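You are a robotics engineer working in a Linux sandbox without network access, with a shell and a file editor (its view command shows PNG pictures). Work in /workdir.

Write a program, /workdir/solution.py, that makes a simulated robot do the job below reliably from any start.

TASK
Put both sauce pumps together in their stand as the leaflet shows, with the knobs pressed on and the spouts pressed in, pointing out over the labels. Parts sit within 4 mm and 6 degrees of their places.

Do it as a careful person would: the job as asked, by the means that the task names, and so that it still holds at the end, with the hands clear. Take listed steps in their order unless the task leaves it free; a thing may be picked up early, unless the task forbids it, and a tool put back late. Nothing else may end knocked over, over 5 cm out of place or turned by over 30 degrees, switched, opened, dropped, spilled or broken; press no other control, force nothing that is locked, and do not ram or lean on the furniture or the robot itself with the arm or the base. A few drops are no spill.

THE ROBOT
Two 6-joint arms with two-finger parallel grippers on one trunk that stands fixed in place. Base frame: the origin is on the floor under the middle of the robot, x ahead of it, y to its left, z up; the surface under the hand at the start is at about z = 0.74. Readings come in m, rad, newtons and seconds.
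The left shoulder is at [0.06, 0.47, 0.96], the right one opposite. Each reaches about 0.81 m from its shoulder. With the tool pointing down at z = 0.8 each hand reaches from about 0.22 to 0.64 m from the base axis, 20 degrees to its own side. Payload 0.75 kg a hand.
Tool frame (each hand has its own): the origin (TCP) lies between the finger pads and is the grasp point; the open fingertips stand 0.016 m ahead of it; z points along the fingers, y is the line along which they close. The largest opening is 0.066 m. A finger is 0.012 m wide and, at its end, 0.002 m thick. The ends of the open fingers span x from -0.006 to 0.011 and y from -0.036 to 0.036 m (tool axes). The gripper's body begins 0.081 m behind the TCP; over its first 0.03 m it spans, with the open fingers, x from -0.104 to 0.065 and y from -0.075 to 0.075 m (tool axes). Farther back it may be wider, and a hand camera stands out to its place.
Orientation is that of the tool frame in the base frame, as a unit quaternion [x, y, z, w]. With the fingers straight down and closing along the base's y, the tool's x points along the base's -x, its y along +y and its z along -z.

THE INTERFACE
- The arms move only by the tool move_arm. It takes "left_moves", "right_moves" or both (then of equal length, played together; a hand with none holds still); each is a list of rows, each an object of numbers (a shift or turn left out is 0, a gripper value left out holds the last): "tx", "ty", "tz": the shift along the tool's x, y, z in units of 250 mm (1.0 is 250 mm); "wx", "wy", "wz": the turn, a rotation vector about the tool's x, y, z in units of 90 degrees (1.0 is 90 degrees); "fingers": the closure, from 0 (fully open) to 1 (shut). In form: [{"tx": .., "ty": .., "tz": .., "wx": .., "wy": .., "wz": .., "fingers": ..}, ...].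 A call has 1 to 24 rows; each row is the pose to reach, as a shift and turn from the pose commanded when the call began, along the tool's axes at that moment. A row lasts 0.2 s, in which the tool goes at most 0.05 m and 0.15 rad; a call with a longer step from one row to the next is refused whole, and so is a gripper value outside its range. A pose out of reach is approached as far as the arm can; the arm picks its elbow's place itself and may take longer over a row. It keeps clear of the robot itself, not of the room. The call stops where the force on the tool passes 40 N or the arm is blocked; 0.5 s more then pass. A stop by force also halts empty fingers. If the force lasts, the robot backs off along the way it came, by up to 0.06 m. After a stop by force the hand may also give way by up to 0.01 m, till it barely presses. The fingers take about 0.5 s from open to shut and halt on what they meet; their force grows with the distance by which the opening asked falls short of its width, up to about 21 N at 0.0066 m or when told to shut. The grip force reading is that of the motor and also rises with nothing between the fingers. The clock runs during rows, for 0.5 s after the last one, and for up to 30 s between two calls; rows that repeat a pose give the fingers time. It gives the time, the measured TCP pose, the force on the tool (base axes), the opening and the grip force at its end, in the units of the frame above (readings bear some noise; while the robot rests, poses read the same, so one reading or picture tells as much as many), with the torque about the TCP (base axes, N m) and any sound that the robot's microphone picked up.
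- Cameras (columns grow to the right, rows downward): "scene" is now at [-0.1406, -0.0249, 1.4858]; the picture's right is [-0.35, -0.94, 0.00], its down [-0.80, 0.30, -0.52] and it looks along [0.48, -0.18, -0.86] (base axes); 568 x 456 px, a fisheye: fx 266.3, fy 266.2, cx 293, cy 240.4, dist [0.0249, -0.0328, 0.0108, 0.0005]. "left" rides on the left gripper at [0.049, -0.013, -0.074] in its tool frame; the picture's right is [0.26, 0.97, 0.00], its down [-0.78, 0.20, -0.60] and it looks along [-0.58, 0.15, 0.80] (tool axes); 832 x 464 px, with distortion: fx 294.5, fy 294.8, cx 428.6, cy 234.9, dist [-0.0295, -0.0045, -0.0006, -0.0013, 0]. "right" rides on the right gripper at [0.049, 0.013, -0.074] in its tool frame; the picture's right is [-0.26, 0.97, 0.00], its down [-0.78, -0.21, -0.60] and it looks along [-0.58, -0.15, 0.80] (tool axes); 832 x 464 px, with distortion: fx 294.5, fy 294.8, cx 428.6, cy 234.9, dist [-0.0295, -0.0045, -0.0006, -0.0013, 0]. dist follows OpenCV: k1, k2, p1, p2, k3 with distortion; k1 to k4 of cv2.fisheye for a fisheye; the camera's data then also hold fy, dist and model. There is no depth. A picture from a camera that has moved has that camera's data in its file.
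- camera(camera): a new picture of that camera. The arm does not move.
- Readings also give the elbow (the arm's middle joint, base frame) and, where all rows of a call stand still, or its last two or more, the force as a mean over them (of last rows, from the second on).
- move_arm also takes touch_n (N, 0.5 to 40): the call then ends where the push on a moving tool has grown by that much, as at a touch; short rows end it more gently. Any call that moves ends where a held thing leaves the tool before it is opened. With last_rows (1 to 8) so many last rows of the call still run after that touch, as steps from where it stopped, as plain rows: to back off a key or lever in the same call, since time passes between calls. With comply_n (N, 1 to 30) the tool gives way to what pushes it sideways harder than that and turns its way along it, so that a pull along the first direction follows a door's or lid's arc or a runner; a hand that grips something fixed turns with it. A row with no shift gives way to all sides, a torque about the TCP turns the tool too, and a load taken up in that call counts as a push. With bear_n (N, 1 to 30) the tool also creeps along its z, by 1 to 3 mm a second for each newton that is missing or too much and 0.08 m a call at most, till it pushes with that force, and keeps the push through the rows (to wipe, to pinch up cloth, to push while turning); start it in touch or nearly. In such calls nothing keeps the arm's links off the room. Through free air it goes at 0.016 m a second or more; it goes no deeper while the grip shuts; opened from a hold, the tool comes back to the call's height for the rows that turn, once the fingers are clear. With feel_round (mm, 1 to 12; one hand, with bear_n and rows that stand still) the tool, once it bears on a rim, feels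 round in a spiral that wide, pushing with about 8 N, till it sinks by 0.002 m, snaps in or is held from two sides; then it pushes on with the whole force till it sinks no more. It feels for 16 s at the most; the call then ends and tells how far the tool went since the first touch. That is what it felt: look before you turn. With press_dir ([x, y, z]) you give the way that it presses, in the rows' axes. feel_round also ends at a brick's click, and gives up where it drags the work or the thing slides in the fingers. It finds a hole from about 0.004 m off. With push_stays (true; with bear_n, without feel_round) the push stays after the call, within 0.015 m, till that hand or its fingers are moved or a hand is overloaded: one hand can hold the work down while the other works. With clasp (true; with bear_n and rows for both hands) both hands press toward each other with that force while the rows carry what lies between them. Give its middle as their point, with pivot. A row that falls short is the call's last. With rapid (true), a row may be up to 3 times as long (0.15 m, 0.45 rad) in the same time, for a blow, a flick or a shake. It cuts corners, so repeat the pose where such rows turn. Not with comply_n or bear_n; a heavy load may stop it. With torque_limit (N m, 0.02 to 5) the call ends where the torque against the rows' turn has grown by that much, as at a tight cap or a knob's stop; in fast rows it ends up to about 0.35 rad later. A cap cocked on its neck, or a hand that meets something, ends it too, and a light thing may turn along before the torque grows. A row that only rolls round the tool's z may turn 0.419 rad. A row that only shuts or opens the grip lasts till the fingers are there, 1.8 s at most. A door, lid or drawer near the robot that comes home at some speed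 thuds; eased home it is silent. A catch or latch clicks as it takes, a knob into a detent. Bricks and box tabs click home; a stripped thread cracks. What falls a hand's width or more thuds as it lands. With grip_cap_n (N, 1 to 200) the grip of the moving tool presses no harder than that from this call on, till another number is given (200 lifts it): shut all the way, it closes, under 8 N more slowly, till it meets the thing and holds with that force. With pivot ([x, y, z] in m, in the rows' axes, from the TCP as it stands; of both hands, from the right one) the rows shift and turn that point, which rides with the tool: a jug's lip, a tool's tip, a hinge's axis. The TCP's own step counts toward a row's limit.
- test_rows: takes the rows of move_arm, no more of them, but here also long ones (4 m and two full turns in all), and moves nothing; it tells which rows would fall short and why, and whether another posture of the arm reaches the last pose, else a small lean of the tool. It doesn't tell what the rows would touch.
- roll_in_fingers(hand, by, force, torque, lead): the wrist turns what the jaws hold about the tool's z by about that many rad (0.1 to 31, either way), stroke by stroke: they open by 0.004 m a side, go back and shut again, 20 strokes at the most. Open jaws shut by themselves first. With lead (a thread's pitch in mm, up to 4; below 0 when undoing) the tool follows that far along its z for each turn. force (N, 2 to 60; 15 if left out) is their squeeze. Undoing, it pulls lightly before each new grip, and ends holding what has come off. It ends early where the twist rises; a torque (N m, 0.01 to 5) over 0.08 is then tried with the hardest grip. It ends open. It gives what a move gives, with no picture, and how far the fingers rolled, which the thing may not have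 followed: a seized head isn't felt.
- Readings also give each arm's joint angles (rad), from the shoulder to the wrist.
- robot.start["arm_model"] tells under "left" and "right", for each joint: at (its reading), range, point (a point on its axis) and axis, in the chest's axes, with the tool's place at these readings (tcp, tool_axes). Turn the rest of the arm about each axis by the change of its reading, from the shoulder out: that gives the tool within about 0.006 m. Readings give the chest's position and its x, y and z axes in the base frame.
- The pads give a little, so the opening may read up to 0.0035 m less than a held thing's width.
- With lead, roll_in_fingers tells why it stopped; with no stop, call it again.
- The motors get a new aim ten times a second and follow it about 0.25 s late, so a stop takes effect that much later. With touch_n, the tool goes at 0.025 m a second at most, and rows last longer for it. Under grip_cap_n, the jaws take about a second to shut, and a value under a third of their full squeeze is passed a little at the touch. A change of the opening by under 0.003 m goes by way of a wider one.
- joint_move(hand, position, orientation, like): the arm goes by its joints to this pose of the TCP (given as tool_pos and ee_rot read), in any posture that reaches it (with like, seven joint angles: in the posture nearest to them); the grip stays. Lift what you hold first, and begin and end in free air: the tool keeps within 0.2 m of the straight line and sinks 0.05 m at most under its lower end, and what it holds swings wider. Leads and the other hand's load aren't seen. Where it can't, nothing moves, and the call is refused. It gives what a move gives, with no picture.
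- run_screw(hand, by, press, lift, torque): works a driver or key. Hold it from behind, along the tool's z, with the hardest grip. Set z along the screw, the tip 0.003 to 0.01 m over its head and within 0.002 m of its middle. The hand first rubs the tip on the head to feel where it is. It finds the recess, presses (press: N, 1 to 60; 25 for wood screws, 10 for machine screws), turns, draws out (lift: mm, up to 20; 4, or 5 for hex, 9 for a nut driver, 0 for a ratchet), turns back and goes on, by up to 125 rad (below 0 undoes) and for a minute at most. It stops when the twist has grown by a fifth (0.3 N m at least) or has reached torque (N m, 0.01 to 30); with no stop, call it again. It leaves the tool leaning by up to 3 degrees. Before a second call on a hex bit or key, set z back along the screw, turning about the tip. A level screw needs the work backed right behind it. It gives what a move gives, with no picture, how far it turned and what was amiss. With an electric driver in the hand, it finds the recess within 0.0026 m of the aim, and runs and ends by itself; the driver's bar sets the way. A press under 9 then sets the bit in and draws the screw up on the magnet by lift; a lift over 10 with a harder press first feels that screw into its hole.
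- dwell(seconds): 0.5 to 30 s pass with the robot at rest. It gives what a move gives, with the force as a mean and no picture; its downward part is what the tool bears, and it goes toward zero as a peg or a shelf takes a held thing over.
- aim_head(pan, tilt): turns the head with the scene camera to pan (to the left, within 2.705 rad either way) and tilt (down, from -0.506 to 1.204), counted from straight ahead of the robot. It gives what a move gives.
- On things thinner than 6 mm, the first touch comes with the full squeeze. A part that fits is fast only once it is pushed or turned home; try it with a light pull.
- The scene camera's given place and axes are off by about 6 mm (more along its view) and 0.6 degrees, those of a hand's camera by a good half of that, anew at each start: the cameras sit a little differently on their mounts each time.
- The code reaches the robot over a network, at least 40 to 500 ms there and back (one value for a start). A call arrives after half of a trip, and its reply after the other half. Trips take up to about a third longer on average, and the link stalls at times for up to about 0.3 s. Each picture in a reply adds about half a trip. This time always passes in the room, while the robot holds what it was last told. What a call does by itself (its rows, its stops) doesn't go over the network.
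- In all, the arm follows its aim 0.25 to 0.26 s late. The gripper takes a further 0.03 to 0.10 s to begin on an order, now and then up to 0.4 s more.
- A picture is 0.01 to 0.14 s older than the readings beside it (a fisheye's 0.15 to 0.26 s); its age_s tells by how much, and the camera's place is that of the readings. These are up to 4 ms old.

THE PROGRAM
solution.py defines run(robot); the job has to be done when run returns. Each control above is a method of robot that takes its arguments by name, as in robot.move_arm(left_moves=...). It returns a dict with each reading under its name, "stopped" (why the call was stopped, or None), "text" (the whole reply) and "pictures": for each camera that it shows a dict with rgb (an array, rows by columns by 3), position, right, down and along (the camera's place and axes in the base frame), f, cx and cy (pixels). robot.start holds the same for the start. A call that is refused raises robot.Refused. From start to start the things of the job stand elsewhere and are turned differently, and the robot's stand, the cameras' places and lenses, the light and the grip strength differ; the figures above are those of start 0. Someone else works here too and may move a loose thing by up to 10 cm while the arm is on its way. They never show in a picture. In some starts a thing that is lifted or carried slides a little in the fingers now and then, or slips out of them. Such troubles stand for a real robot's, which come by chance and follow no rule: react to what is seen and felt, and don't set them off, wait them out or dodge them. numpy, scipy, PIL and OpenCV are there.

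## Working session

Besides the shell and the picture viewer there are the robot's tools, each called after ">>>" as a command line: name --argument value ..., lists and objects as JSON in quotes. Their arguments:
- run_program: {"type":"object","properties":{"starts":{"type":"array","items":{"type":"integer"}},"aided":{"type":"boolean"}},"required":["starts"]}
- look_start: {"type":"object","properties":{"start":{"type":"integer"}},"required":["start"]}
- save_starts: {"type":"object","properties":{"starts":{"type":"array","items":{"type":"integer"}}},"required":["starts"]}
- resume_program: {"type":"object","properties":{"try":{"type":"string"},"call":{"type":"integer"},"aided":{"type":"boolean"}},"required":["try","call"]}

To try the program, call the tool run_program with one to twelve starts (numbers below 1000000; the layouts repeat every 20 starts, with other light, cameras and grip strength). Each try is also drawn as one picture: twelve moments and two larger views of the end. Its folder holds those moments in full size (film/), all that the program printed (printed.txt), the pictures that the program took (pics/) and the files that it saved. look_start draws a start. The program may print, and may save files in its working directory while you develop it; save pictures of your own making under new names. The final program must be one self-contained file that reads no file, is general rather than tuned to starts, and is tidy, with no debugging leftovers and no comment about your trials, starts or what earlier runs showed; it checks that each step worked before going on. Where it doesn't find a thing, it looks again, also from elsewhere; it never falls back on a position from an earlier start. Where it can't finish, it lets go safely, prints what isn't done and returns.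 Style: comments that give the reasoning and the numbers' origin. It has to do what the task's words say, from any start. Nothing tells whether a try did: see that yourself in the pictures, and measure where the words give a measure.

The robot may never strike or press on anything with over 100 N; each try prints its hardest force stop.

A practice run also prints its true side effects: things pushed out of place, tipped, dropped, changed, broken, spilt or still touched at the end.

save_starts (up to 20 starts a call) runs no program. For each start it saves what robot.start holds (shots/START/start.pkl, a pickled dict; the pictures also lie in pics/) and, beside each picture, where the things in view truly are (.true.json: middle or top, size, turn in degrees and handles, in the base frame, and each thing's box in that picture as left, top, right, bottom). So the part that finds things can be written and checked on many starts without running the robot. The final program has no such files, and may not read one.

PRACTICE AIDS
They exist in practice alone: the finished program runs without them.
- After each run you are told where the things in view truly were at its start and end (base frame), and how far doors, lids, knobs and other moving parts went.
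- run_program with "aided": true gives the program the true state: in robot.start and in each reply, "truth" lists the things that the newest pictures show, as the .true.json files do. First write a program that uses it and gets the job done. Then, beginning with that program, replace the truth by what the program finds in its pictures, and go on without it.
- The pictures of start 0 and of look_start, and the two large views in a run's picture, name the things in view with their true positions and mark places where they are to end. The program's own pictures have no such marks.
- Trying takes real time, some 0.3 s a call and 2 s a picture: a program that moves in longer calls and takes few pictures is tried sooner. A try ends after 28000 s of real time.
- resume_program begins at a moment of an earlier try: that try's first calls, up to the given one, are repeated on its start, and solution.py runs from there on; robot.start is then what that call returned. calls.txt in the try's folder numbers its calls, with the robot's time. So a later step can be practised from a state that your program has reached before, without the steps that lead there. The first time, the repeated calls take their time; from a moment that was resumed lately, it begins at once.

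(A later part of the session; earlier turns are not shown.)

```bash
cd /workdir; ls runs; ls runs/011*; cat dev/n.sh dev/dump.py dev/dbg.py dev/looks.py dev/replay.py; cat /tmp/dry2.py
```

```text
002_start5
003_start0
004_start0
005_start0
006_start0
007_start0
007_start1
007_start2
008_start0
008_start1
009_start0
009_start1
009_start2
009_start3
009_start4
009_start5
010_start0
010_start1
011_start0
011_start2
011_start3
011_start4
011_start5
011_start6
runs/011_start0:
calls.txt
film
film.png
log.pkl
look0016.pkl
look0018.pkl
look0033.pkl
look0036.pkl
look0038.pkl
look0047.pkl
look0054.pkl
look0064.pkl
look0069.pkl
look0072.pkl
look0074.pkl
look0080.pkl
look0086.pkl
look0096.pkl
look0101.pkl
look0104.pkl
look0106.pkl
look0112.pkl
look0118.pkl
look0129.pkl
look0133.pkl
look0141.pkl
look0146.pkl
look0149.pkl
look0151.pkl
look0158.pkl
look0162.pkl
look0172.pkl
look0180.pkl
look0185.pkl
look0188.pkl
look0190.pkl
look0197.pkl
look0201.pkl
look0208.pkl
look0211.pkl
look0213.pkl
look0219.pkl
look0226.pkl
look0232.pkl
look0235.pkl
notes.txt
o0014_survey_0.jpg
o0014_survey_1.jpg
o0014_survey_2.jpg
o0014_survey_3.jpg
o0014_survey_4.jpg
o0016_look_0.jpg
o0018_look_0.jpg
o0033_look_0.jpg
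o0033_look_1.jpg
o0036_look_0.jpg
o0038_look_0.jpg
o0047_look_0.jpg
o0047_look_1.jpg
o0054_look_0.jpg
o0054_look_1.jpg
o0064_look_0.jpg
o0064_look_1.jpg
o0069_look_0.jpg
o0069_look_1.jpg
o0072_look_0.jpg
o0074_look_0.jpg
o0080_look_0.jpg
o0080_look_1.jpg
o0086_look_0.jpg
o0086_look_1.jpg
o0096_look_0.jpg
o0096_look_1.jpg
o0101_look_0.jpg
o0101_look_1.jpg
o0104_look_0.jpg
o0106_look_0.jpg
o0112_look_0.jpg
o0112_look_1.jpg
o0118_look_0.jpg
o0118_look_1.jpg
o0129_look_0.jpg
o0129_look_1.jpg
o0133_look_0.jpg
o0133_look_1.jpg
o0141_look_0.jpg
o0141_look_1.jpg
o0146_look_0.jpg
o0146_look_1.jpg
o0149_look_0.jpg
o0151_look_0.jpg
o0158_look_0.jpg
o0158_look_1.jpg
o0162_look_0.jpg
o0162_look_1.jpg
o0172_look_0.jpg
o0172_look_1.jpg
o0180_look_0.jpg
o0180_look_1.jpg
o0185_look_0.jpg
o0185_look_1.jpg
o0188_look_0.jpg
o0190_look_0.jpg
o0197_look_0.jpg
o0197_look_1.jpg
o0201_look_0.jpg
o0201_look_1.jpg
o0208_look_0.jpg
o0208_look_1.jpg
o0211_look_0.jpg
o0213_look_0.jpg
o0219_look_0.jpg
o0219_look_1.jpg
o0226_look_0.jpg
o0226_look_1.jpg
o0232_look_0.jpg
o0232_look_1.jpg
o0235_look_0.jpg
o0235_look_1.jpg
pics
printed.txt
solution.py
state0033.pkl
state0069.pkl
state0101.pkl
state0146.pkl
state0185.pkl
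state0208.pkl

runs/011_start2:
calls.txt
film
film.png
log.pkl
look0016.pkl
look0018.pkl
look0036.pkl
look0039.pkl
look0041.pkl
look0048.pkl
look0054.pkl
look0064.pkl
look0069.pkl
look0072.pkl
look0074.pkl
look0082.pkl
look0089.pkl
look0095.pkl
look0101.pkl
look0104.pkl
look0114.pkl
look0119.pkl
look0122.pkl
look0124.pkl
look0130.pkl
look0137.pkl
look0141.pkl
look0149.pkl
look0154.pkl
look0162.pkl
look0167.pkl
look0170.pkl
look0172.pkl
look0181.pkl
look0185.pkl
look0192.pkl
look0199.pkl
look0204.pkl
look0207.pkl
look0209.pkl
look0218.pkl
look0223.pkl
look0230.pkl
look0233.pkl
look0235.pkl
look0241.pkl
look0245.pkl
look0251.pkl
look0254.pkl
look0256.pkl
look0265.pkl
look0270.pkl
look0278.pkl
look0281.pkl
look0283.pkl
look0289.pkl
look0294.pkl
look0302.pkl
look0305.pkl
look0307.pkl
look0314.pkl
look0321.pkl
look0331.pkl
look0336.pkl
look0339.pkl
look0341.pkl
look0347.pkl
look0351.pkl
look0359.pkl
look0364.pkl
look0367.pkl
look0369.pkl
look0375.pkl
notes.txt
o0014_survey_0.jpg
o0014_survey_1.jpg
o0014_survey_2.jpg
o0014_survey_3.jpg
o0014_survey_4.jpg
o0016_look_0.jpg
o0018_look_0.jpg
o0036_look_0.jpg
o0036_look_1.jpg
o0039_look_0.jpg
o0041_look_0.jpg
o0048_look_0.jpg
o0048_look_1.jpg
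o0054_look_0.jpg
o0054_look_1.jpg
o0064_look_0.jpg
o0064_look_1.jpg
o0069_look_0.jpg
o0069_look_1.jpg
o0072_look_0.jpg
o0074_look_0.jpg
o0082_look_0.jpg
o0082_look_1.jpg
o0089_look_0.jpg
o0089_look_1.jpg
o0095_look_0.jpg
o0095_look_1.jpg
o0101_look_0.jpg
o0101_look_1.jpg
o0104_look_0.jpg
o0104_look_1.jpg
o0114_look_0.jpg
o0114_look_1.jpg
o0119_look_0.jpg
o0119_look_1.jpg
o0122_look_0.jpg
o0124_look_0.jpg
o0130_look_0.jpg
o0130_look_1.jpg
o0137_look_0.jpg
o0137_look_1.jpg
o0141_look_0.jpg
o0141_look_1.jpg
o0149_look_0.jpg
o0149_look_1.jpg
o0154_look_0.jpg
o0154_look_1.jpg
o0162_look_0.jpg
o0162_look_1.jpg
o0167_look_0.jpg
o0167_look_1.jpg
o0170_look_0.jpg
o0172_look_0.jpg
o0181_look_0.jpg
o0181_look_1.jpg
o0185_look_0.jpg
o0185_look_1.jpg
o0192_look_0.jpg
o0192_look_1.jpg
o0199_look_0.jpg
o0199_look_1.jpg
o0204_look_0.jpg
o0204_look_1.jpg
o0207_look_0.jpg
o0209_look_0.jpg
o0218_look_0.jpg
o0218_look_1.jpg
o0223_look_0.jpg
o0223_look_1.jpg
o0230_look_0.jpg
o0230_look_1.jpg
o0233_look_0.jpg
o0235_look_0.jpg
o0241_look_0.jpg
o0241_look_1.jpg
o0245_look_0.jpg
o0245_look_1.jpg
o0251_look_0.jpg
o0251_look_1.jpg
o0254_look_0.jpg
o0256_look_0.jpg
o0265_look_0.jpg
o0265_look_1.jpg
o0270_look_0.jpg
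o0270_look_1.jpg
o0278_look_0.jpg
o0278_look_1.jpg
o0281_look_0.jpg
o0283_look_0.jpg
o0289_look_0.jpg
o0289_look_1.jpg
o0294_look_0.jpg
o0294_look_1.jpg
o0302_look_0.jpg
o0302_look_1.jpg
o0305_look_0.jpg
o0307_look_0.jpg
o0314_look_0.jpg
o0314_look_1.jpg
o0321_look_0.jpg
o0321_look_1.jpg
o0331_look_0.jpg
o0331_look_1.jpg
o0336_look_0.jpg
o0336_look_1.jpg
o0339_look_0.jpg
o0341_look_0.jpg
o0347_look_0.jpg
o0347_look_1.jpg
o0351_look_0.jpg
o0351_look_1.jpg
o0359_look_0.jpg
o0359_look_1.jpg
o0364_look_0.jpg
o0364_look_1.jpg
o0367_look_0.jpg
o0369_look_0.jpg
o0375_look_0.jpg
o0375_look_1.jpg
pics
printed.txt
solution.py
state0036.pkl
state0069.pkl
state0119.pkl
state0167.pkl
state0204.pkl
state0230.pkl
state0251.pkl
state0278.pkl
state0302.pkl
state0336.pkl
state0364.pkl

runs/011_start3:
calls.txt
film
film.png
log.pkl
look0016.pkl
look0018.pkl
look0035.pkl
look0038.pkl
look0040.pkl
look0047.pkl
look0051.pkl
look0060.pkl
look0065.pkl
look0068.pkl
look0070.pkl
look0077.pkl
look0081.pkl
look0091.pkl
look0096.pkl
look0099.pkl
look0101.pkl
look0107.pkl
look0111.pkl
look0118.pkl
look0121.pkl
look0129.pkl
look0134.pkl
look0137.pkl
look0139.pkl
look0145.pkl
look0151.pkl
look0158.pkl
look0165.pkl
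look0170.pkl
look0173.pkl
look0175.pkl
look0181.pkl
look0188.pkl
look0194.pkl
look0201.pkl
look0204.pkl
look0206.pkl
look0212.pkl
look0217.pkl
look0223.pkl
look0226.pkl
look0228.pkl
look0235.pkl
look0242.pkl
look0247.pkl
look0250.pkl
look0259.pkl
look0262.pkl
look0264.pkl
look0270.pkl
look0275.pkl
look0283.pkl
look0286.pkl
look0288.pkl
look0294.pkl
look0298.pkl
look0306.pkl
look0311.pkl
look0314.pkl
look0316.pkl
look0323.pkl
look0330.pkl
look0333.pkl
look0342.pkl
look0347.pkl
look0350.pkl
look0352.pkl
look0358.pkl
look0363.pkl
look0373.pkl
look0380.pkl
look0385.pkl
look0388.pkl
look0390.pkl
look0396.pkl
look0403.pkl
look0408.pkl
look0415.pkl
look0422.pkl
look0427.pkl
look0430.pkl
look0432.pkl
look0438.pkl
look0445.pkl
look0455.pkl
look0460.pkl
look0463.pkl
look0465.pkl
look0471.pkl
look0475.pkl
look0485.pkl
look0490.pkl
look0493.pkl
look0495.pkl
look0501.pkl
look0505.pkl
look0510.pkl
look0513.pkl
look0518.pkl
look0521.pkl
look0526.pkl
look0529.pkl
look0535.pkl
look0538.pkl
look0543.pkl
notes.txt
o0014_survey_0.jpg
o0014_survey_1.jpg
o0014_survey_2.jpg
o0014_survey_3.jpg
o0014_survey_4.jpg
o0016_look_0.jpg
o0018_look_0.jpg
o0035_look_0.jpg
o0035_look_1.jpg
o0038_look_0.jpg
o0040_look_0.jpg
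o0047_look_0.jpg
o0047_look_1.jpg
o0051_look_0.jpg
o0051_look_1.jpg
o0060_look_0.jpg
o0060_look_1.jpg
o0065_look_0.jpg
o0065_look_1.jpg
o0068_look_0.jpg
o0070_look_0.jpg
o0077_look_0.jpg
o0077_look_1.jpg
o0081_look_0.jpg
o0081_look_1.jpg
o0091_look_0.jpg
o0091_look_1.jpg
o0096_look_0.jpg
o0096_look_1.jpg
o0099_look_0.jpg
o0101_look_0.jpg
o0107_look_0.jpg
o0107_look_1.jpg
o0111_look_0.jpg
o0111_look_1.jpg
o0118_look_0.jpg
o0118_look_1.jpg
o0121_look_0.jpg
o0121_look_1.jpg
o0129_look_0.jpg
o0129_look_1.jpg
o0134_look_0.jpg
o0134_look_1.jpg
o0137_look_0.jpg
o0139_look_0.jpg
o0145_look_0.jpg
o0145_look_1.jpg
o0151_look_0.jpg
o0151_look_1.jpg
o0158_look_0.jpg
o0158_look_1.jpg
o0165_look_0.jpg
o0165_look_1.jpg
o0170_look_0.jpg
o0170_look_1.jpg
o0173_look_0.jpg
o0175_look_0.jpg
o0181_look_0.jpg
o0181_look_1.jpg
o0188_look_0.jpg
o0188_look_1.jpg
o0194_look_0.jpg
o0194_look_1.jpg
o0201_look_0.jpg
o0201_look_1.jpg
o0204_look_0.jpg
o0206_look_0.jpg
o0212_look_0.jpg
o0212_look_1.jpg
o0217_look_0.jpg
o0217_look_1.jpg
o0223_look_0.jpg
o0223_look_1.jpg
o0226_look_0.jpg
o0228_look_0.jpg
o0235_look_0.jpg
o0235_look_1.jpg
o0242_look_0.jpg
o0242_look_1.jpg
o0247_look_0.jpg
o0247_look_1.jpg
o0250_look_0.jpg
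o0250_look_1.jpg
o0259_look_0.jpg
o0259_look_1.jpg
o0262_look_0.jpg
o0264_look_0.jpg
o0270_look_0.jpg
o0270_look_1.jpg
o0275_look_0.jpg
o0275_look_1.jpg
o0283_look_0.jpg
o0283_look_1.jpg
o0286_look_0.jpg
o0288_look_0.jpg
o0294_look_0.jpg
o0294_look_1.jpg
o0298_look_0.jpg
o0298_look_1.jpg
o0306_look_0.jpg
o0306_look_1.jpg
o0311_look_0.jpg
o0311_look_1.jpg
o0314_look_0.jpg
o0316_look_0.jpg
o0323_look_0.jpg
o0323_look_1.jpg
o0330_look_0.jpg
o0330_look_1.jpg
o0333_look_0.jpg
o0333_look_1.jpg
o0342_look_0.jpg
o0342_look_1.jpg
o0347_look_0.jpg
o0347_look_1.jpg
o0350_look_0.jpg
o0352_look_0.jpg
o0358_look_0.jpg
o0358_look_1.jpg
o0363_look_0.jpg
o0363_look_1.jpg
o0373_look_0.jpg
o0373_look_1.jpg
o0380_look_0.jpg
o0380_look_1.jpg
o0385_look_0.jpg
o0385_look_1.jpg
o0388_look_0.jpg
o0390_look_0.jpg
o0396_look_0.jpg
o0396_look_1.jpg
o0403_look_0.jpg
o0403_look_1.jpg
o0408_look_0.jpg
o0408_look_1.jpg
o0415_look_0.jpg
o0415_look_1.jpg
o0422_look_0.jpg
o0422_look_1.jpg
o0427_look_0.jpg
o0427_look_1.jpg
o0430_look_0.jpg
o0432_look_0.jpg
o0438_look_0.jpg
o0438_look_1.jpg
o0445_look_0.jpg
o0445_look_1.jpg
o0455_look_0.jpg
o0455_look_1.jpg
o0460_look_0.jpg
o0460_look_1.jpg
o0463_look_0.jpg
o0465_look_0.jpg
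o0471_look_0.jpg
o0471_look_1.jpg
o0475_look_0.jpg
o0475_look_1.jpg
o0485_look_0.jpg
o0485_look_1.jpg
o0490_look_0.jpg
o0490_look_1.jpg
o0493_look_0.jpg
o0495_look_0.jpg
o0501_look_0.jpg
o0501_look_1.jpg
o0505_look_0.jpg
o0505_look_1.jpg
o0510_look_0.jpg
o0510_look_1.jpg
o0513_look_0.jpg
o0513_look_1.jpg
o0518_look_0.jpg
o0518_look_1.jpg
o0521_look_0.jpg
o0521_look_1.jpg
o0526_look_0.jpg
o0526_look_1.jpg
o0529_look_0.jpg
o0529_look_1.jpg
o0535_look_0.jpg
o0535_look_1.jpg
o0538_look_0.jpg
o0538_look_1.jpg
o0543_look_0.jpg
o0543_look_1.jpg
pics
printed.txt
solution.py
state0035.pkl
state0065.pkl
state0096.pkl
state0134.pkl
state0170.pkl
state0201.pkl
state0223.pkl
state0259.pkl
state0283.pkl
state0311.pkl
state0347.pkl
state0385.pkl
state0427.pkl
state0460.pkl
state0490.pkl

runs/011_start4:
calls.txt
film
film.png
log.pkl
look0016.pkl
look0018.pkl
look0036.pkl
look0039.pkl
look0041.pkl
look0050.pkl
look0057.pkl
look0063.pkl
look0073.pkl
look0078.pkl
look0081.pkl
look0083.pkl
look0090.pkl
look0097.pkl
look0107.pkl
look0112.pkl
look0115.pkl
look0117.pkl
look0125.pkl
look0130.pkl
look0137.pkl
look0144.pkl
look0149.pkl
look0152.pkl
look0154.pkl
look0161.pkl
look0165.pkl
look0173.pkl
look0180.pkl
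look0185.pkl
look0188.pkl
look0190.pkl
look0199.pkl
look0206.pkl
look0212.pkl
look0219.pkl
look0222.pkl
look0224.pkl
look0230.pkl
look0234.pkl
look0241.pkl
look0244.pkl
look0246.pkl
look0252.pkl
look0259.pkl
look0265.pkl
look0273.pkl
look0276.pkl
look0278.pkl
look0284.pkl
look0291.pkl
look0295.pkl
look0304.pkl
look0307.pkl
look0309.pkl
look0315.pkl
look0321.pkl
look0331.pkl
look0336.pkl
look0339.pkl
look0341.pkl
look0347.pkl
look0351.pkl
look0361.pkl
look0366.pkl
look0369.pkl
look0371.pkl
look0380.pkl
look0387.pkl
look0396.pkl
look0403.pkl
look0408.pkl
look0411.pkl
look0413.pkl
look0420.pkl
look0424.pkl
look0431.pkl
look0438.pkl
look0443.pkl
look0446.pkl
look0448.pkl
look0454.pkl
look0458.pkl
look0468.pkl
look0473.pkl
look0476.pkl
look0478.pkl
look0486.pkl
look0490.pkl
look0500.pkl
look0505.pkl
look0508.pkl
look0510.pkl
look0516.pkl
look0521.pkl
look0526.pkl
look0529.pkl
look0534.pkl
look0537.pkl
look0542.pkl
look0545.pkl
look0555.pkl
look0560.pkl
look0563.pkl
look0565.pkl
look0571.pkl
look0578.pkl
notes.txt
o0014_survey_0.jpg
o0014_survey_1.jpg
o0014_survey_2.jpg
o0014_survey_3.jpg
o0014_survey_4.jpg
o0016_look_0.jpg
o0018_look_0.jpg
o0036_look_0.jpg
o0036_look_1.jpg
o0039_look_0.jpg
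o0041_look_0.jpg
o0050_look_0.jpg
o0050_look_1.jpg
o0057_look_0.jpg
o0057_look_1.jpg
o0063_look_0.jpg
o0063_look_1.jpg
o0073_look_0.jpg
o0073_look_1.jpg
o0078_look_0.jpg
o0078_look_1.jpg
o0081_look_0.jpg
o0083_look_0.jpg
o0090_look_0.jpg
o0090_look_1.jpg
o0097_look_0.jpg
o0097_look_1.jpg
o0107_look_0.jpg
o0107_look_1.jpg
o0112_look_0.jpg
o0112_look_1.jpg
o0115_look_0.jpg
o0117_look_0.jpg
o0125_look_0.jpg
o0125_look_1.jpg
o0130_look_0.jpg
o0130_look_1.jpg
o0137_look_0.jpg
o0137_look_1.jpg
o0144_look_0.jpg
o0144_look_1.jpg
o0149_look_0.jpg
o0149_look_1.jpg
o0152_look_0.jpg
o0154_look_0.jpg
o0161_look_0.jpg
o0161_look_1.jpg
o0165_look_0.jpg
o0165_look_1.jpg
o0173_look_0.jpg
o0173_look_1.jpg
o0180_look_0.jpg
o0180_look_1.jpg
o0185_look_0.jpg
o0185_look_1.jpg
o0188_look_0.jpg
o0190_look_0.jpg
o0199_look_0.jpg
o0199_look_1.jpg
o0206_look_0.jpg
o0206_look_1.jpg
o0212_look_0.jpg
o0212_look_1.jpg
o0219_look_0.jpg
o0219_look_1.jpg
o0222_look_0.jpg
o0224_look_0.jpg
o0230_look_0.jpg
o0230_look_1.jpg
o0234_look_0.jpg
o0234_look_1.jpg
o0241_look_0.jpg
o0241_look_1.jpg
o0244_look_0.jpg
o0246_look_0.jpg
o0252_look_0.jpg
o0252_look_1.jpg
o0259_look_0.jpg
o0259_look_1.jpg
o0265_look_0.jpg
o0265_look_1.jpg
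o0273_look_0.jpg
o0273_look_1.jpg
o0276_look_0.jpg
o0278_look_0.jpg
o0284_look_0.jpg
o0284_look_1.jpg
o0291_look_0.jpg
o0291_look_1.jpg
o0295_look_0.jpg
o0295_look_1.jpg
o0304_look_0.jpg
o0304_look_1.jpg
o0307_look_0.jpg
o0309_look_0.jpg
o0315_look_0.jpg
o0315_look_1.jpg
o0321_look_0.jpg
o0321_look_1.jpg
o0331_look_0.jpg
o0331_look_1.jpg
o0336_look_0.jpg
o0336_look_1.jpg
o0339_look_0.jpg
o0341_look_0.jpg
o0347_look_0.jpg
o0347_look_1.jpg
o0351_look_0.jpg
o0351_look_1.jpg
o0361_look_0.jpg
o0361_look_1.jpg
o0366_look_0.jpg
o0366_look_1.jpg
o0369_look_0.jpg
o0371_look_0.jpg
o0380_look_0.jpg
o0380_look_1.jpg
o0387_look_0.jpg
o0387_look_1.jpg
o0396_look_0.jpg
o0396_look_1.jpg
o0403_look_0.jpg
o0403_look_1.jpg
o0408_look_0.jpg
o0408_look_1.jpg
o0411_look_0.jpg
o0413_look_0.jpg
o0420_look_0.jpg
o0420_look_1.jpg
o0424_look_0.jpg
o0424_look_1.jpg
o0431_look_0.jpg
o0431_look_1.jpg
o0438_look_0.jpg
o0438_look_1.jpg
o0443_look_0.jpg
o0443_look_1.jpg
o0446_look_0.jpg
o0448_look_0.jpg
o0454_look_0.jpg
o0454_look_1.jpg
o0458_look_0.jpg
o0458_look_1.jpg
o0468_look_0.jpg
o0468_look_1.jpg
o0473_look_0.jpg
o0473_look_1.jpg
o0476_look_0.jpg
o0478_look_0.jpg
o0486_look_0.jpg
o0486_look_1.jpg
o0490_look_0.jpg
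o0490_look_1.jpg
o0500_look_0.jpg
o0500_look_1.jpg
o0505_look_0.jpg
o0505_look_1.jpg
o0508_look_0.jpg
o0510_look_0.jpg
o0516_look_0.jpg
o0516_look_1.jpg
o0521_look_0.jpg
o0521_look_1.jpg
o0526_look_0.jpg
o0526_look_1.jpg
o0529_look_0.jpg
o0529_look_1.jpg
o0534_look_0.jpg
o0534_look_1.jpg
o0537_look_0.jpg
o0537_look_1.jpg
o0542_look_0.jpg
o0542_look_1.jpg
o0545_look_0.jpg
o0545_look_1.jpg
o0555_look_0.jpg
o0555_look_1.jpg
o0560_look_0.jpg
o0560_look_1.jpg
o0563_look_0.jpg
o0565_look_0.jpg
o0571_look_0.jpg
o0571_look_1.jpg
o0578_look_0.jpg
o0578_look_1.jpg
pics
printed.txt
solution.py
state0036.pkl
state0078.pkl
state0112.pkl
state0149.pkl
state0185.pkl
state0219.pkl
state0241.pkl
state0273.pkl
state0304.pkl
state0336.pkl
state0366.pkl
state0408.pkl
state0443.pkl
state0473.pkl
state0505.pkl
state0560.pkl

runs/011_start5:
calls.txt
film
film.png
log.pkl
look0016.pkl
look0018.pkl
look0037.pkl
look0040.pkl
look0042.pkl
look0049.pkl
look0055.pkl
look0064.pkl
look0069.pkl
look0072.pkl
look0074.pkl
look0081.pkl
look0085.pkl
look0094.pkl
look0099.pkl
look0102.pkl
look0104.pkl
notes.txt
o0014_survey_0.jpg
o0014_survey_1.jpg
o0014_survey_2.jpg
o0014_survey_3.jpg
o0014_survey_4.jpg
o0016_look_0.jpg
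o0018_look_0.jpg
o0037_look_0.jpg
o0037_look_1.jpg
o0040_look_0.jpg
o0042_look_0.jpg
o0049_look_0.jpg
o0049_look_1.jpg
o0055_look_0.jpg
o0055_look_1.jpg
o0064_look_0.jpg
o0064_look_1.jpg
o0069_look_0.jpg
o0069_look_1.jpg
o0072_look_0.jpg
o0074_look_0.jpg
o0081_look_0.jpg
o0081_look_1.jpg
o0085_look_0.jpg
o0085_look_1.jpg
o0094_look_0.jpg
o0094_look_1.jpg
o0099_look_0.jpg
o0099_look_1.jpg
o0102_look_0.jpg
o0104_look_0.jpg
pics
printed.txt
solution.py
state0037.pkl
state0069.pkl
state0099.pkl

runs/011_start6:
calls.txt
film
film.png
log.pkl
look0016.pkl
look0018.pkl
notes.txt
o0014_survey_0.jpg
o0014_survey_1.jpg
o0014_survey_2.jpg
o0014_survey_3.jpg
o0014_survey_4.jpg
o0016_look_0.jpg
o0018_look_0.jpg
pics
printed.txt
solution.py
#!/bin/bash
# n.sh run from to [-v pattern] : notes of a run between two call numbers, compact
awk -v a=$2 -v b=$3 '/^\[[0-9]+ t=/{n=substr($1,2)+0} (n>=a && n<=b)' /workdir/runs/$1/notes.txt | sed -E 's/ t=[0-9]+ r=[0-9]+//; s/ sd \[[^]]*\]//; s/  +/ /g; s/\[ /[/g; s/ \]/]/g; s/ of the (.)[a-z]* pump/-\1/g; s/([0-9]\.[0-9])[0-9]\b/\1/g' | grep -vE "${4:-^\$}"

def dump_look(bench, views, path, before=None):
    things = bench.things() + [a.camera for a in bench.arms.values()]
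    things += [t.parent for t in things if t.parent is not None and t.parent not in things]
    rec = [(t.name, None if t.parent is None else things.index(t.parent), t.local.copy(), (before or {}).get(t)) for t in things]
    vs = [(things.index(v.camera), dict(rgb=v.rgb, f=v.focus[0], fy=v.focus[1], cx=v.centre[0], cy=v.centre[1], dist=v.dist, model='fisheye' if v.fisheye else 'radial')) for v in views if v.camera in things]
    pickle.dump((rec, vs), open(path, 'wb'))

def overlay(view, found, scale=2, upright=True, crop=None):
    im = cv2.resize(np.ascontiguousarray(view.rgb[..., ::-1]), None, fx=scale, fy=scale, interpolation=cv2.INTER_CUBIC)
    for e in found:
        if e.view is not view: continue
        uv = view.project(apply(e.thing.T, e.points))
        if hasattr(e, 'offsets'):
            gaps = e.offsets - e.moved()[:, None]
            ok = (np.minimum(e.scores / 0.35, 1) * np.exp(-0.5 * (gaps / 0.9) ** 4)).max(1) > 0.5
        else: ok = np.ones(len(uv), bool)
        for p, o in zip(uv, ok):
            c = np.round((p + 0.5) * scale - 0.5).astype(int)
            cv2.circle(im, tuple(map(int, c)), 1, (0, 255, 0) if o else (255, 0, 255), -1)
    if upright and not view.fisheye: im = im[::-1, ::-1].copy()
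    if crop is not None:
        x0, y0, x1, y1 = (int(v * scale) for v in crop); im = im[max(y0,0):y1, max(x0,0):x1]
    return im


def montage(ims, cols, name):
    h = max(i.shape[0] for i in ims); w = max(i.shape[1] for i in ims)
    ims = [cv2.copyMakeBorder(i, 0, h - i.shape[0], 0, w - i.shape[1], 0) for i in ims]
    while len(ims) % cols: ims.append(np.zeros_like(ims[0]))
    cv2.imwrite(name, np.vstack([np.hstack(ims[i:i + cols]) for i in range(0, len(ims), cols)]))


def cam_pose(p):
    U, _, Vt = np.linalg.svd(np.array([p['right'], p['down'], p['along']]).T)
    return pose(p['position'], U @ Vt)
import pickle, time, sys, json, glob, os
for f in sorted(glob.glob('/workdir/dev/[a-z]_*.py')) + ['/workdir/dev/dbg.py']: exec(open(f).read())
np.set_printoptions(precision=2, suppress=True, linewidth=200)
def note(*a): pass
def tw(v): return np.r_[np.asarray(v[:3]) / MM, np.asarray(v[3:]) / DEG]
_M = {}
def mesh_for(name, k=0):
    key = (name, k)
    if key not in _M:
        if name.endswith('tray'): m = tray_mesh(1 if name.startswith('left') else -1)
        elif name == 'stand': m = stand_mesh()
        elif ' of the ' in name: m = KINDS[name.split()[0]].mesh(RED if 'red' in name else YELLOW)
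        elif name.endswith('hand'): m = body_mesh()
        elif name == 'finger': m = finger_meshes(1 if k % 2 == 0 else -1)[k % 4 // 2]
        else: m = None
        _M[key] = m
    return _M[key]
class Look:
    def __init__(s, run, call, prior=False):
        s.tag = f'{run}:{call}'
        rec, vs = pickle.load(open(f'/workdir/runs/{run}/look{call:04d}.pkl', 'rb'))
        s.all = []; k = 0
        for name, parent, local, before in rec:
            s.all.append(Thing(name, mesh_for(name, k % 4 if name == 'finger' else 0), before if prior and before is not None else local)); k += name == 'finger'
        for t, r in zip(s.all, rec): t.parent = None if r[1] is None else s.all[r[1]]; t.loose = r[3] is not None
        s.things = [t for t in s.all if t.mesh is not None]
        s.fixtures = [t for t in s.things if t.name != 'finger' and not t.name.endswith('hand')]
        s.views = [View(p, s.all[i]) for i, p in vs]
        s.hands = [v.camera.parent for v in s.views]
    def __getitem__(s, key):
        w = key.split()
        return [t for t in s.all if all(x in t.name.split() for x in w)][0]
    def near(s, p, r=0.1): return [t for t in s.fixtures if norm(apply(t.T, t.mesh.middle) - p) < r + t.mesh.radius]
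    def crop(s, i, thing, size=450, found=None, pad=1.15, dots=True, at=None, rad=None):
        v = s.views[i]; c = apply(thing.T, thing.mesh.middle if at is None else np.array(at) * MM); uv = v.project(c)
        h = pad * (thing.mesh.radius if rad is None else rad * MM) * v.focus[0] / apply(inv(v.camera.T), c)[2]
        k = size / (2 * h); M = np.array([[-k, 0, size / 2 + k * uv[0]], [0, -k, size / 2 + k * uv[1]]])
        im = cv2.warpAffine(np.ascontiguousarray(v.rgb[..., ::-1]), M, (size, size), flags=cv2.INTER_CUBIC)
        im = (255 * (im / 255.) ** 0.8).astype(np.uint8)
        if dots:
            for e in found or find_edges([v], s.near(c), s.things, 3, spacing=max(1.2, 7 / k)):
                if e.view is not v: continue
                gaps = e.offsets - e.moved()[:, None]
                ok = (np.minimum(e.scores / 0.35, 1) * np.exp(-0.5 * (gaps / 0.9) ** 4)).max(1) > 0.5
                for p, o in zip(v.project(apply(e.thing.T, e.points)) @ M[:, :2].T + M[:, 2], ok):
                    cv2.circle(im, tuple(map(int, np.round(p))), 1, (0, 255, 0) if o else (255, 0, 255), -1)
        cv2.putText(im, s.tag[-12:] + ' ' + v.camera.name[0], (3, 14), 0, 0.45, (0, 255, 255), 1)
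        return im
def bundle(items, maker, P, names, reach, blurs, psd=1.5):
    """items: (look, things with the shared mesh, targets, free). maker(P, thing) -> Mesh"""
    cache = {}
    def mk(Q, t):
        key = (tuple(Q.values()), 'red' in t.name)
        if key not in cache: cache[key] = maker(type('g', (), Q), RED if 'red' in t.name else YELLOW)
        return cache[key]
    found, ents = [], {}
    for look, own, targets, free in items:
        for t in own: t.mesh = mk(P, t)
        for e in find_edges(look.views, targets, look.things, reach):
            e.p0 = e.points.copy(); e.dP = np.zeros((len(names), len(e.points), 3)); e.free = free
            if e.thing in own:
                for j, n in enumerate(names):
                    d = (mk(P | {n: P[n] + 0.02}, e.thing).ends - e.thing.mesh.ends) / 0.02
                    e.dP[j] = d[e.edge, 0] * (1 - e.share) + d[e.edge, 1] * e.share
            found.append(e)
        ents |= free
    idx = {t: 6 * i for i, t in enumerate(ents)}; n0 = 6 * len(ents); dp = np.zeros(len(names))
    for t in ents:
        if not hasattr(t, 'exp'): t.exp = t.local
    for blur in blurs:
        st = np.r_[1 / np.concatenate(list(ents.values())) ** 2, np.full(len(names), 1 / psd ** 2)]
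        H = np.diag(st); g = st * np.r_[np.concatenate([twist_between(t.T, t.exp if t.parent is None else t.parent.T @ t.exp) for t in ents]), -dp]
        for e in found:
            gap, w = e.pull(blur); pts, sl = e.slopes(); cols = []; Js = []
            for t in e.free:
                k = e.thing.rides_on(t) - e.view.camera.rides_on(t)
                if k: cols += list(range(idx[t], idx[t] + 6)); Js.append(k * np.c_[sl, np.cross(pts - t.at, sl)])
            cols += list(range(n0, n0 + len(names))); Js.append(((e.dP @ e.thing.T[:3, :3].T) * sl).sum(2).T)
            J = np.concatenate(Js, 1); W = J.T * w / (2 * blur) ** 2
            H[np.ix_(cols, cols)] += W @ J; g[cols] += W @ gap
        s = np.linalg.solve(H, g)
        for t in sorted(ents, key=lambda t: -sum(map(t.rides_on, ents))): t.T = nudged(t.T, s[idx[t]:idx[t] + 6])
        dp += s[n0:]
        for e in found: e.points = e.p0 + np.tensordot(dp, e.dP, 1)
    sd = np.sqrt(np.diag(np.linalg.inv(H)))[n0:]
    for n, d in zip(names, dp): P[n] = float(P[n] + d)
    owns = [t for _, own, _, _ in items for t in own]
    for t in owns: t.mesh = mk(P, t)
    print(' '.join(f'{n}={P[n]:.2f}({s:.2f})' for n, s in zip(names, sd)), '| support %.3f all %.3f' % (support(found, *owns)[0], support(found)[0]))
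    return found
"""replay.py run : replays a run with its own solution.py and dumps its looks"""
import sys, pickle, glob, json, os, cv2, numpy as np
run = '/workdir/runs/' + sys.argv[1]
L = pickle.load(open(run + '/log.pkl', 'rb'))
pics = [f for f in sorted(glob.glob(run + '/pics/*.png')) if not os.path.basename(f).startswith('000')]
start = pickle.load(open(sorted(glob.glob(run + '/state*.pkl'))[0], 'rb'))['start']
class R:
    Refused = RuntimeError
    def __init__(s): s.start = start; s.i = 0; s.p = 0
    def __getattr__(s, name):
        def call(**k):
            n, nm, kk, r = L[s.i]; s.i += 1
            assert nm == name, (n, nm, name)
            r = dict(r)
            if name == 'camera':
                while not pics[s.p].endswith(k['camera'] + '.png'): s.p += 1
                f = pics[s.p]; s.p += 1
                r['pictures'] = {k['camera']: json.load(open(f[:-3] + 'json')) | dict(rgb=cv2.imread(f)[..., ::-1].copy())}
            return r
        return call
os.makedirs('/tmp/replay', exist_ok=True); os.chdir('/tmp/replay')
g = {}; exec(open(run + '/solution.py').read() + open('/workdir/dev/dump.py').read(), g)
B = []
g['restore'] = lambda b: B.append(b)
g['save'] = lambda b: None
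g['show'] = lambda tag, views, found: tag == 'look' and g['dump_look'](B[0], views, f"{run}/look{g['CALLS'][0]:04d}.pkl")
g['run'](R())
exec(open('/tmp/dry.py').read().split("if __name__")[0]); exec(open('/workdir/dev/h_work.py').read())
def note(*a): pass
def save(b): pass
def true_places(b): pass
def tw(v): return np.r_[np.asarray(v[:3]) / MM, np.asarray(v[3:]) / DEG]
def setT(arm,T):
    Tm=arm.forward(arm.inverse(T))[0]
    arm.read(arm.reply|{arm.side+'_tool_pos':Tm[:3,3],arm.side+'_ee_rot':Rotation.from_matrix(Tm[:3,:3]).as_quat(),arm.side+'_mean force':np.zeros(3)})
def aim(self,aims,**k):
    setT(self,self.forward(aims[-1])[0]); self.lead=np.zeros(6)
def follow(self,path,touching=False,**k):
    aim(self,path); self.fingers(self.opening,True)
def fingers(self,o,keep=False):
    self.opening=o; g=o if o>0 else (self.gap if keep else W[0]); self.read(self.reply|{self.side+'_finger_gap':g})
Arm.aim=lambda s,a,**k:None; Arm.follow=follow; Arm.fingers=fingers; Bench.look=lambda *a:[]
W=[0]
oroute=Room.route
def route(self,goal):
    t0=time.time(); r=oroute(self,goal)
    print('   route',self.arm.side,[p[:3,3].round(2).tolist() for p in [self.arm.tool.T]+r],'end clr %.0f'%(1000*self.clearance(goal,self.arm.gap,self.arm.held)),'ease %.2f'%self.arm.ease(goal),'%.1fs'%(time.time()-t0)); return r
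Room.route=route
for i in map(int,sys.argv[1:]):
    b=bench(i); b.stand.T=work_place(b); print(b.stand.at)
    for a in b.arms.values(): setT(a,pose((0.36,0.25*a.outward-0.05,0.99),tool_axes(0,0)))
    for part in b.parts.values():
        W[0]=part.facts.width; print(part.name); assemble(b,part)
```

View /workdir/start0/pics/000_scene.png

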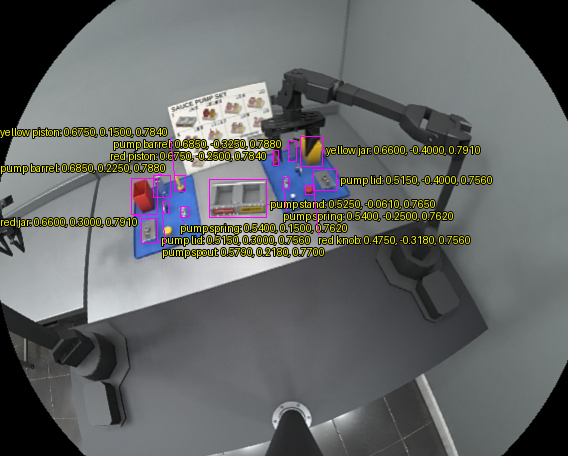

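```bash
cd /workdir; cat /tmp/l5.py | head -70; dev/n.sh 011_start0 218 240 'hand  *\[|settle' | cut -c1-220
```

```text
import pickle, numpy as np
from scipy.optimize import least_squares
np.set_printoptions(precision=2,suppress=True,linewidth=200)
data,JJ=pickle.load(open('/tmp/leads.pkl','rb'))
def droop(q,p):
    s1,s2,s3=np.sin(q[1]+0.0),np.sin(q[1]+q[2]),np.sin(q[1]+q[2]+q[4])
    return np.array([0,p[0]+p[1]*s1+p[2]*s2,p[3]+p[4]*s2+p[5]*s3,p[6]*np.sin(q[3]),p[7]*s3,0])*1e-3
def run(P,dp,g,Pk=0,keep=None):
    E=[];C=[];K=[]
    for i,d in enumerate(data):
        D=np.zeros(6)
        for n,c0,cs,q0,q,ok in d:
            Pj=P*1e-3*np.array([1,1+Pk*(np.sin(q[1])-0.75),1,1,1,1])
            x=q0.copy(); dr=droop(q,dp)+D
            for c in cs: x=np.clip(x,c-dr-Pj,c-dr+Pj)
            e=q-x
            small=np.abs(q-q0).max()<0.12
            if ok:
                D=D-g*np.clip(e,-0.02,0.02)
                E.append(e); C.append(JJ[i,n]@e); K.append(small)
    return np.array(E)*1000,np.array(C)*1000,np.array(K)
def rep(tag,E,C,K):
    r=lambda x:np.percentile(np.abs(x),68,axis=0)
    print(tag,'small',K.sum(),r(E[K]),r(C[K]),'p90 xy %.2f'%np.percentile(np.linalg.norm(C[K,:2],axis=1),90),'| long',r(C[~K]),E[~K].mean(0))
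P0=np.array([2.7,15.5,6,2.5,3,2]); d0=np.array([-21,0,0,-9,0,0,0,0.])
for g in(1,.7,.5,.3,.15,.05,0): rep(f'g={g}',*run(P0,d0,g))
def res(x):
    E,C,K=run(x[:6],x[6:14],0.15,x[14]); return np.r_[(E/[1.5,3,5,4,4.5,4]).ravel(),C.ravel()/1.0]
x=least_squares(res,np.r_[P0,d0,0],loss='soft_l1',diff_step=0.02,x_scale=1.0,max_nfev=12).x if 0 else None
def jac(x):
    r=res(x); return np.stack([(res(x+h*e)-res(x-h*e))/(2*h) for e,h in zip(np.eye(15),[.3]*14+[.05])],1)
x=least_squares(res,np.r_[P0,d0,0],jac=jac,loss='soft_l1',max_nfev=8).x; print(x)
for g in(1,.5,.3,.15,.05,0): rep(f'g={g}',*run(x[:6],x[6:14],g,x[14]))
[219] barrel-y [0.2 0.1 0.0 0.1 0.0 -0.] [0.8 149.4]
[219] grip [0.5 0.6 -1.0 -0.0 0.0 0.0] [0.8 39.]
[219] seen [-2.6 1.9 23.0] [0.5 0.3 -0.] pad [0.3 0.2 10.9]
[220] down 12.0 [2.7 -1.8 13.5] [0.3 1. 1.2]
[226] barrel-y [0.3 -0.0 0.0 -0.0 -0.0 0.] [0.7 143.0]
[226] grip [0.0 -0.0 -0. 0.0 -0.0 -0.] [0.7 35.]
[226] seen [2.2 0.5 7.3] [0.1 -0.3 -0.] pad [0.2 0.3 10.9]
[232] barrel-y [-0.2 0.1 0.0 0.1 -0.1 -0.] [0.7 133.1]
[232] grip [0.0 0.0 -0.0 0.0 -0.0 -0.] [0.7 34.]
[232] seen [-1.5 -0.2 4.5] [-0.0 -0.0 -0.] pad [0.1 0.2 11.0]
[235] barrel-y [0.0 0.0 0.0 0.0 -0.0 -0.] [0.7 137.2]
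[235] grip [0.1 0.2 -0.2 0.0 -0.0 -0.] [0.7 34.]
[235] seen [0.3 0.8 2.7] [-0. -0.0 -0.] pad [-0.0 0.1 11.3]
[236] down -1.0 [0.6 0.9 0.1] [1.4 0.6 1.1]
[237] down -1.0 [-0.5 -1.1 -4.8] [-1.4 -2.7 0.2]
[239] Traceback (most recent call last):
 File "solution.py", line 1389, in hooked
 try: f(r)
 ~^^^
 File "solution.py", line 1303, in run
 assemble(bench, part)
 ~~~~~~~~^^^^^^^^^^^^^
 File "solution.py", line 1286, in assemble
 watch(bench, arm, well)
 ~~~~~^^^^^^^^^^^^^^^^^^
 File "solution.py", line 1113, in watch
 travel(bench, arm, goal)
 ~~~~~~^^^^^^^^^^^^^^^^^^
 File "solution.py", line 1106, in travel
 arm.move(*Room(bench, arm).route(goal))
 ~~~~~~~~~~~~~~~~~~~~~~^^^^^^
 File "solution.py", line 1003, in route
 raise Trouble(f"the {arm.side} hand finds no clear way")
<run_path>.Trouble: the right hand finds no clear way

[239] cpu 76
```

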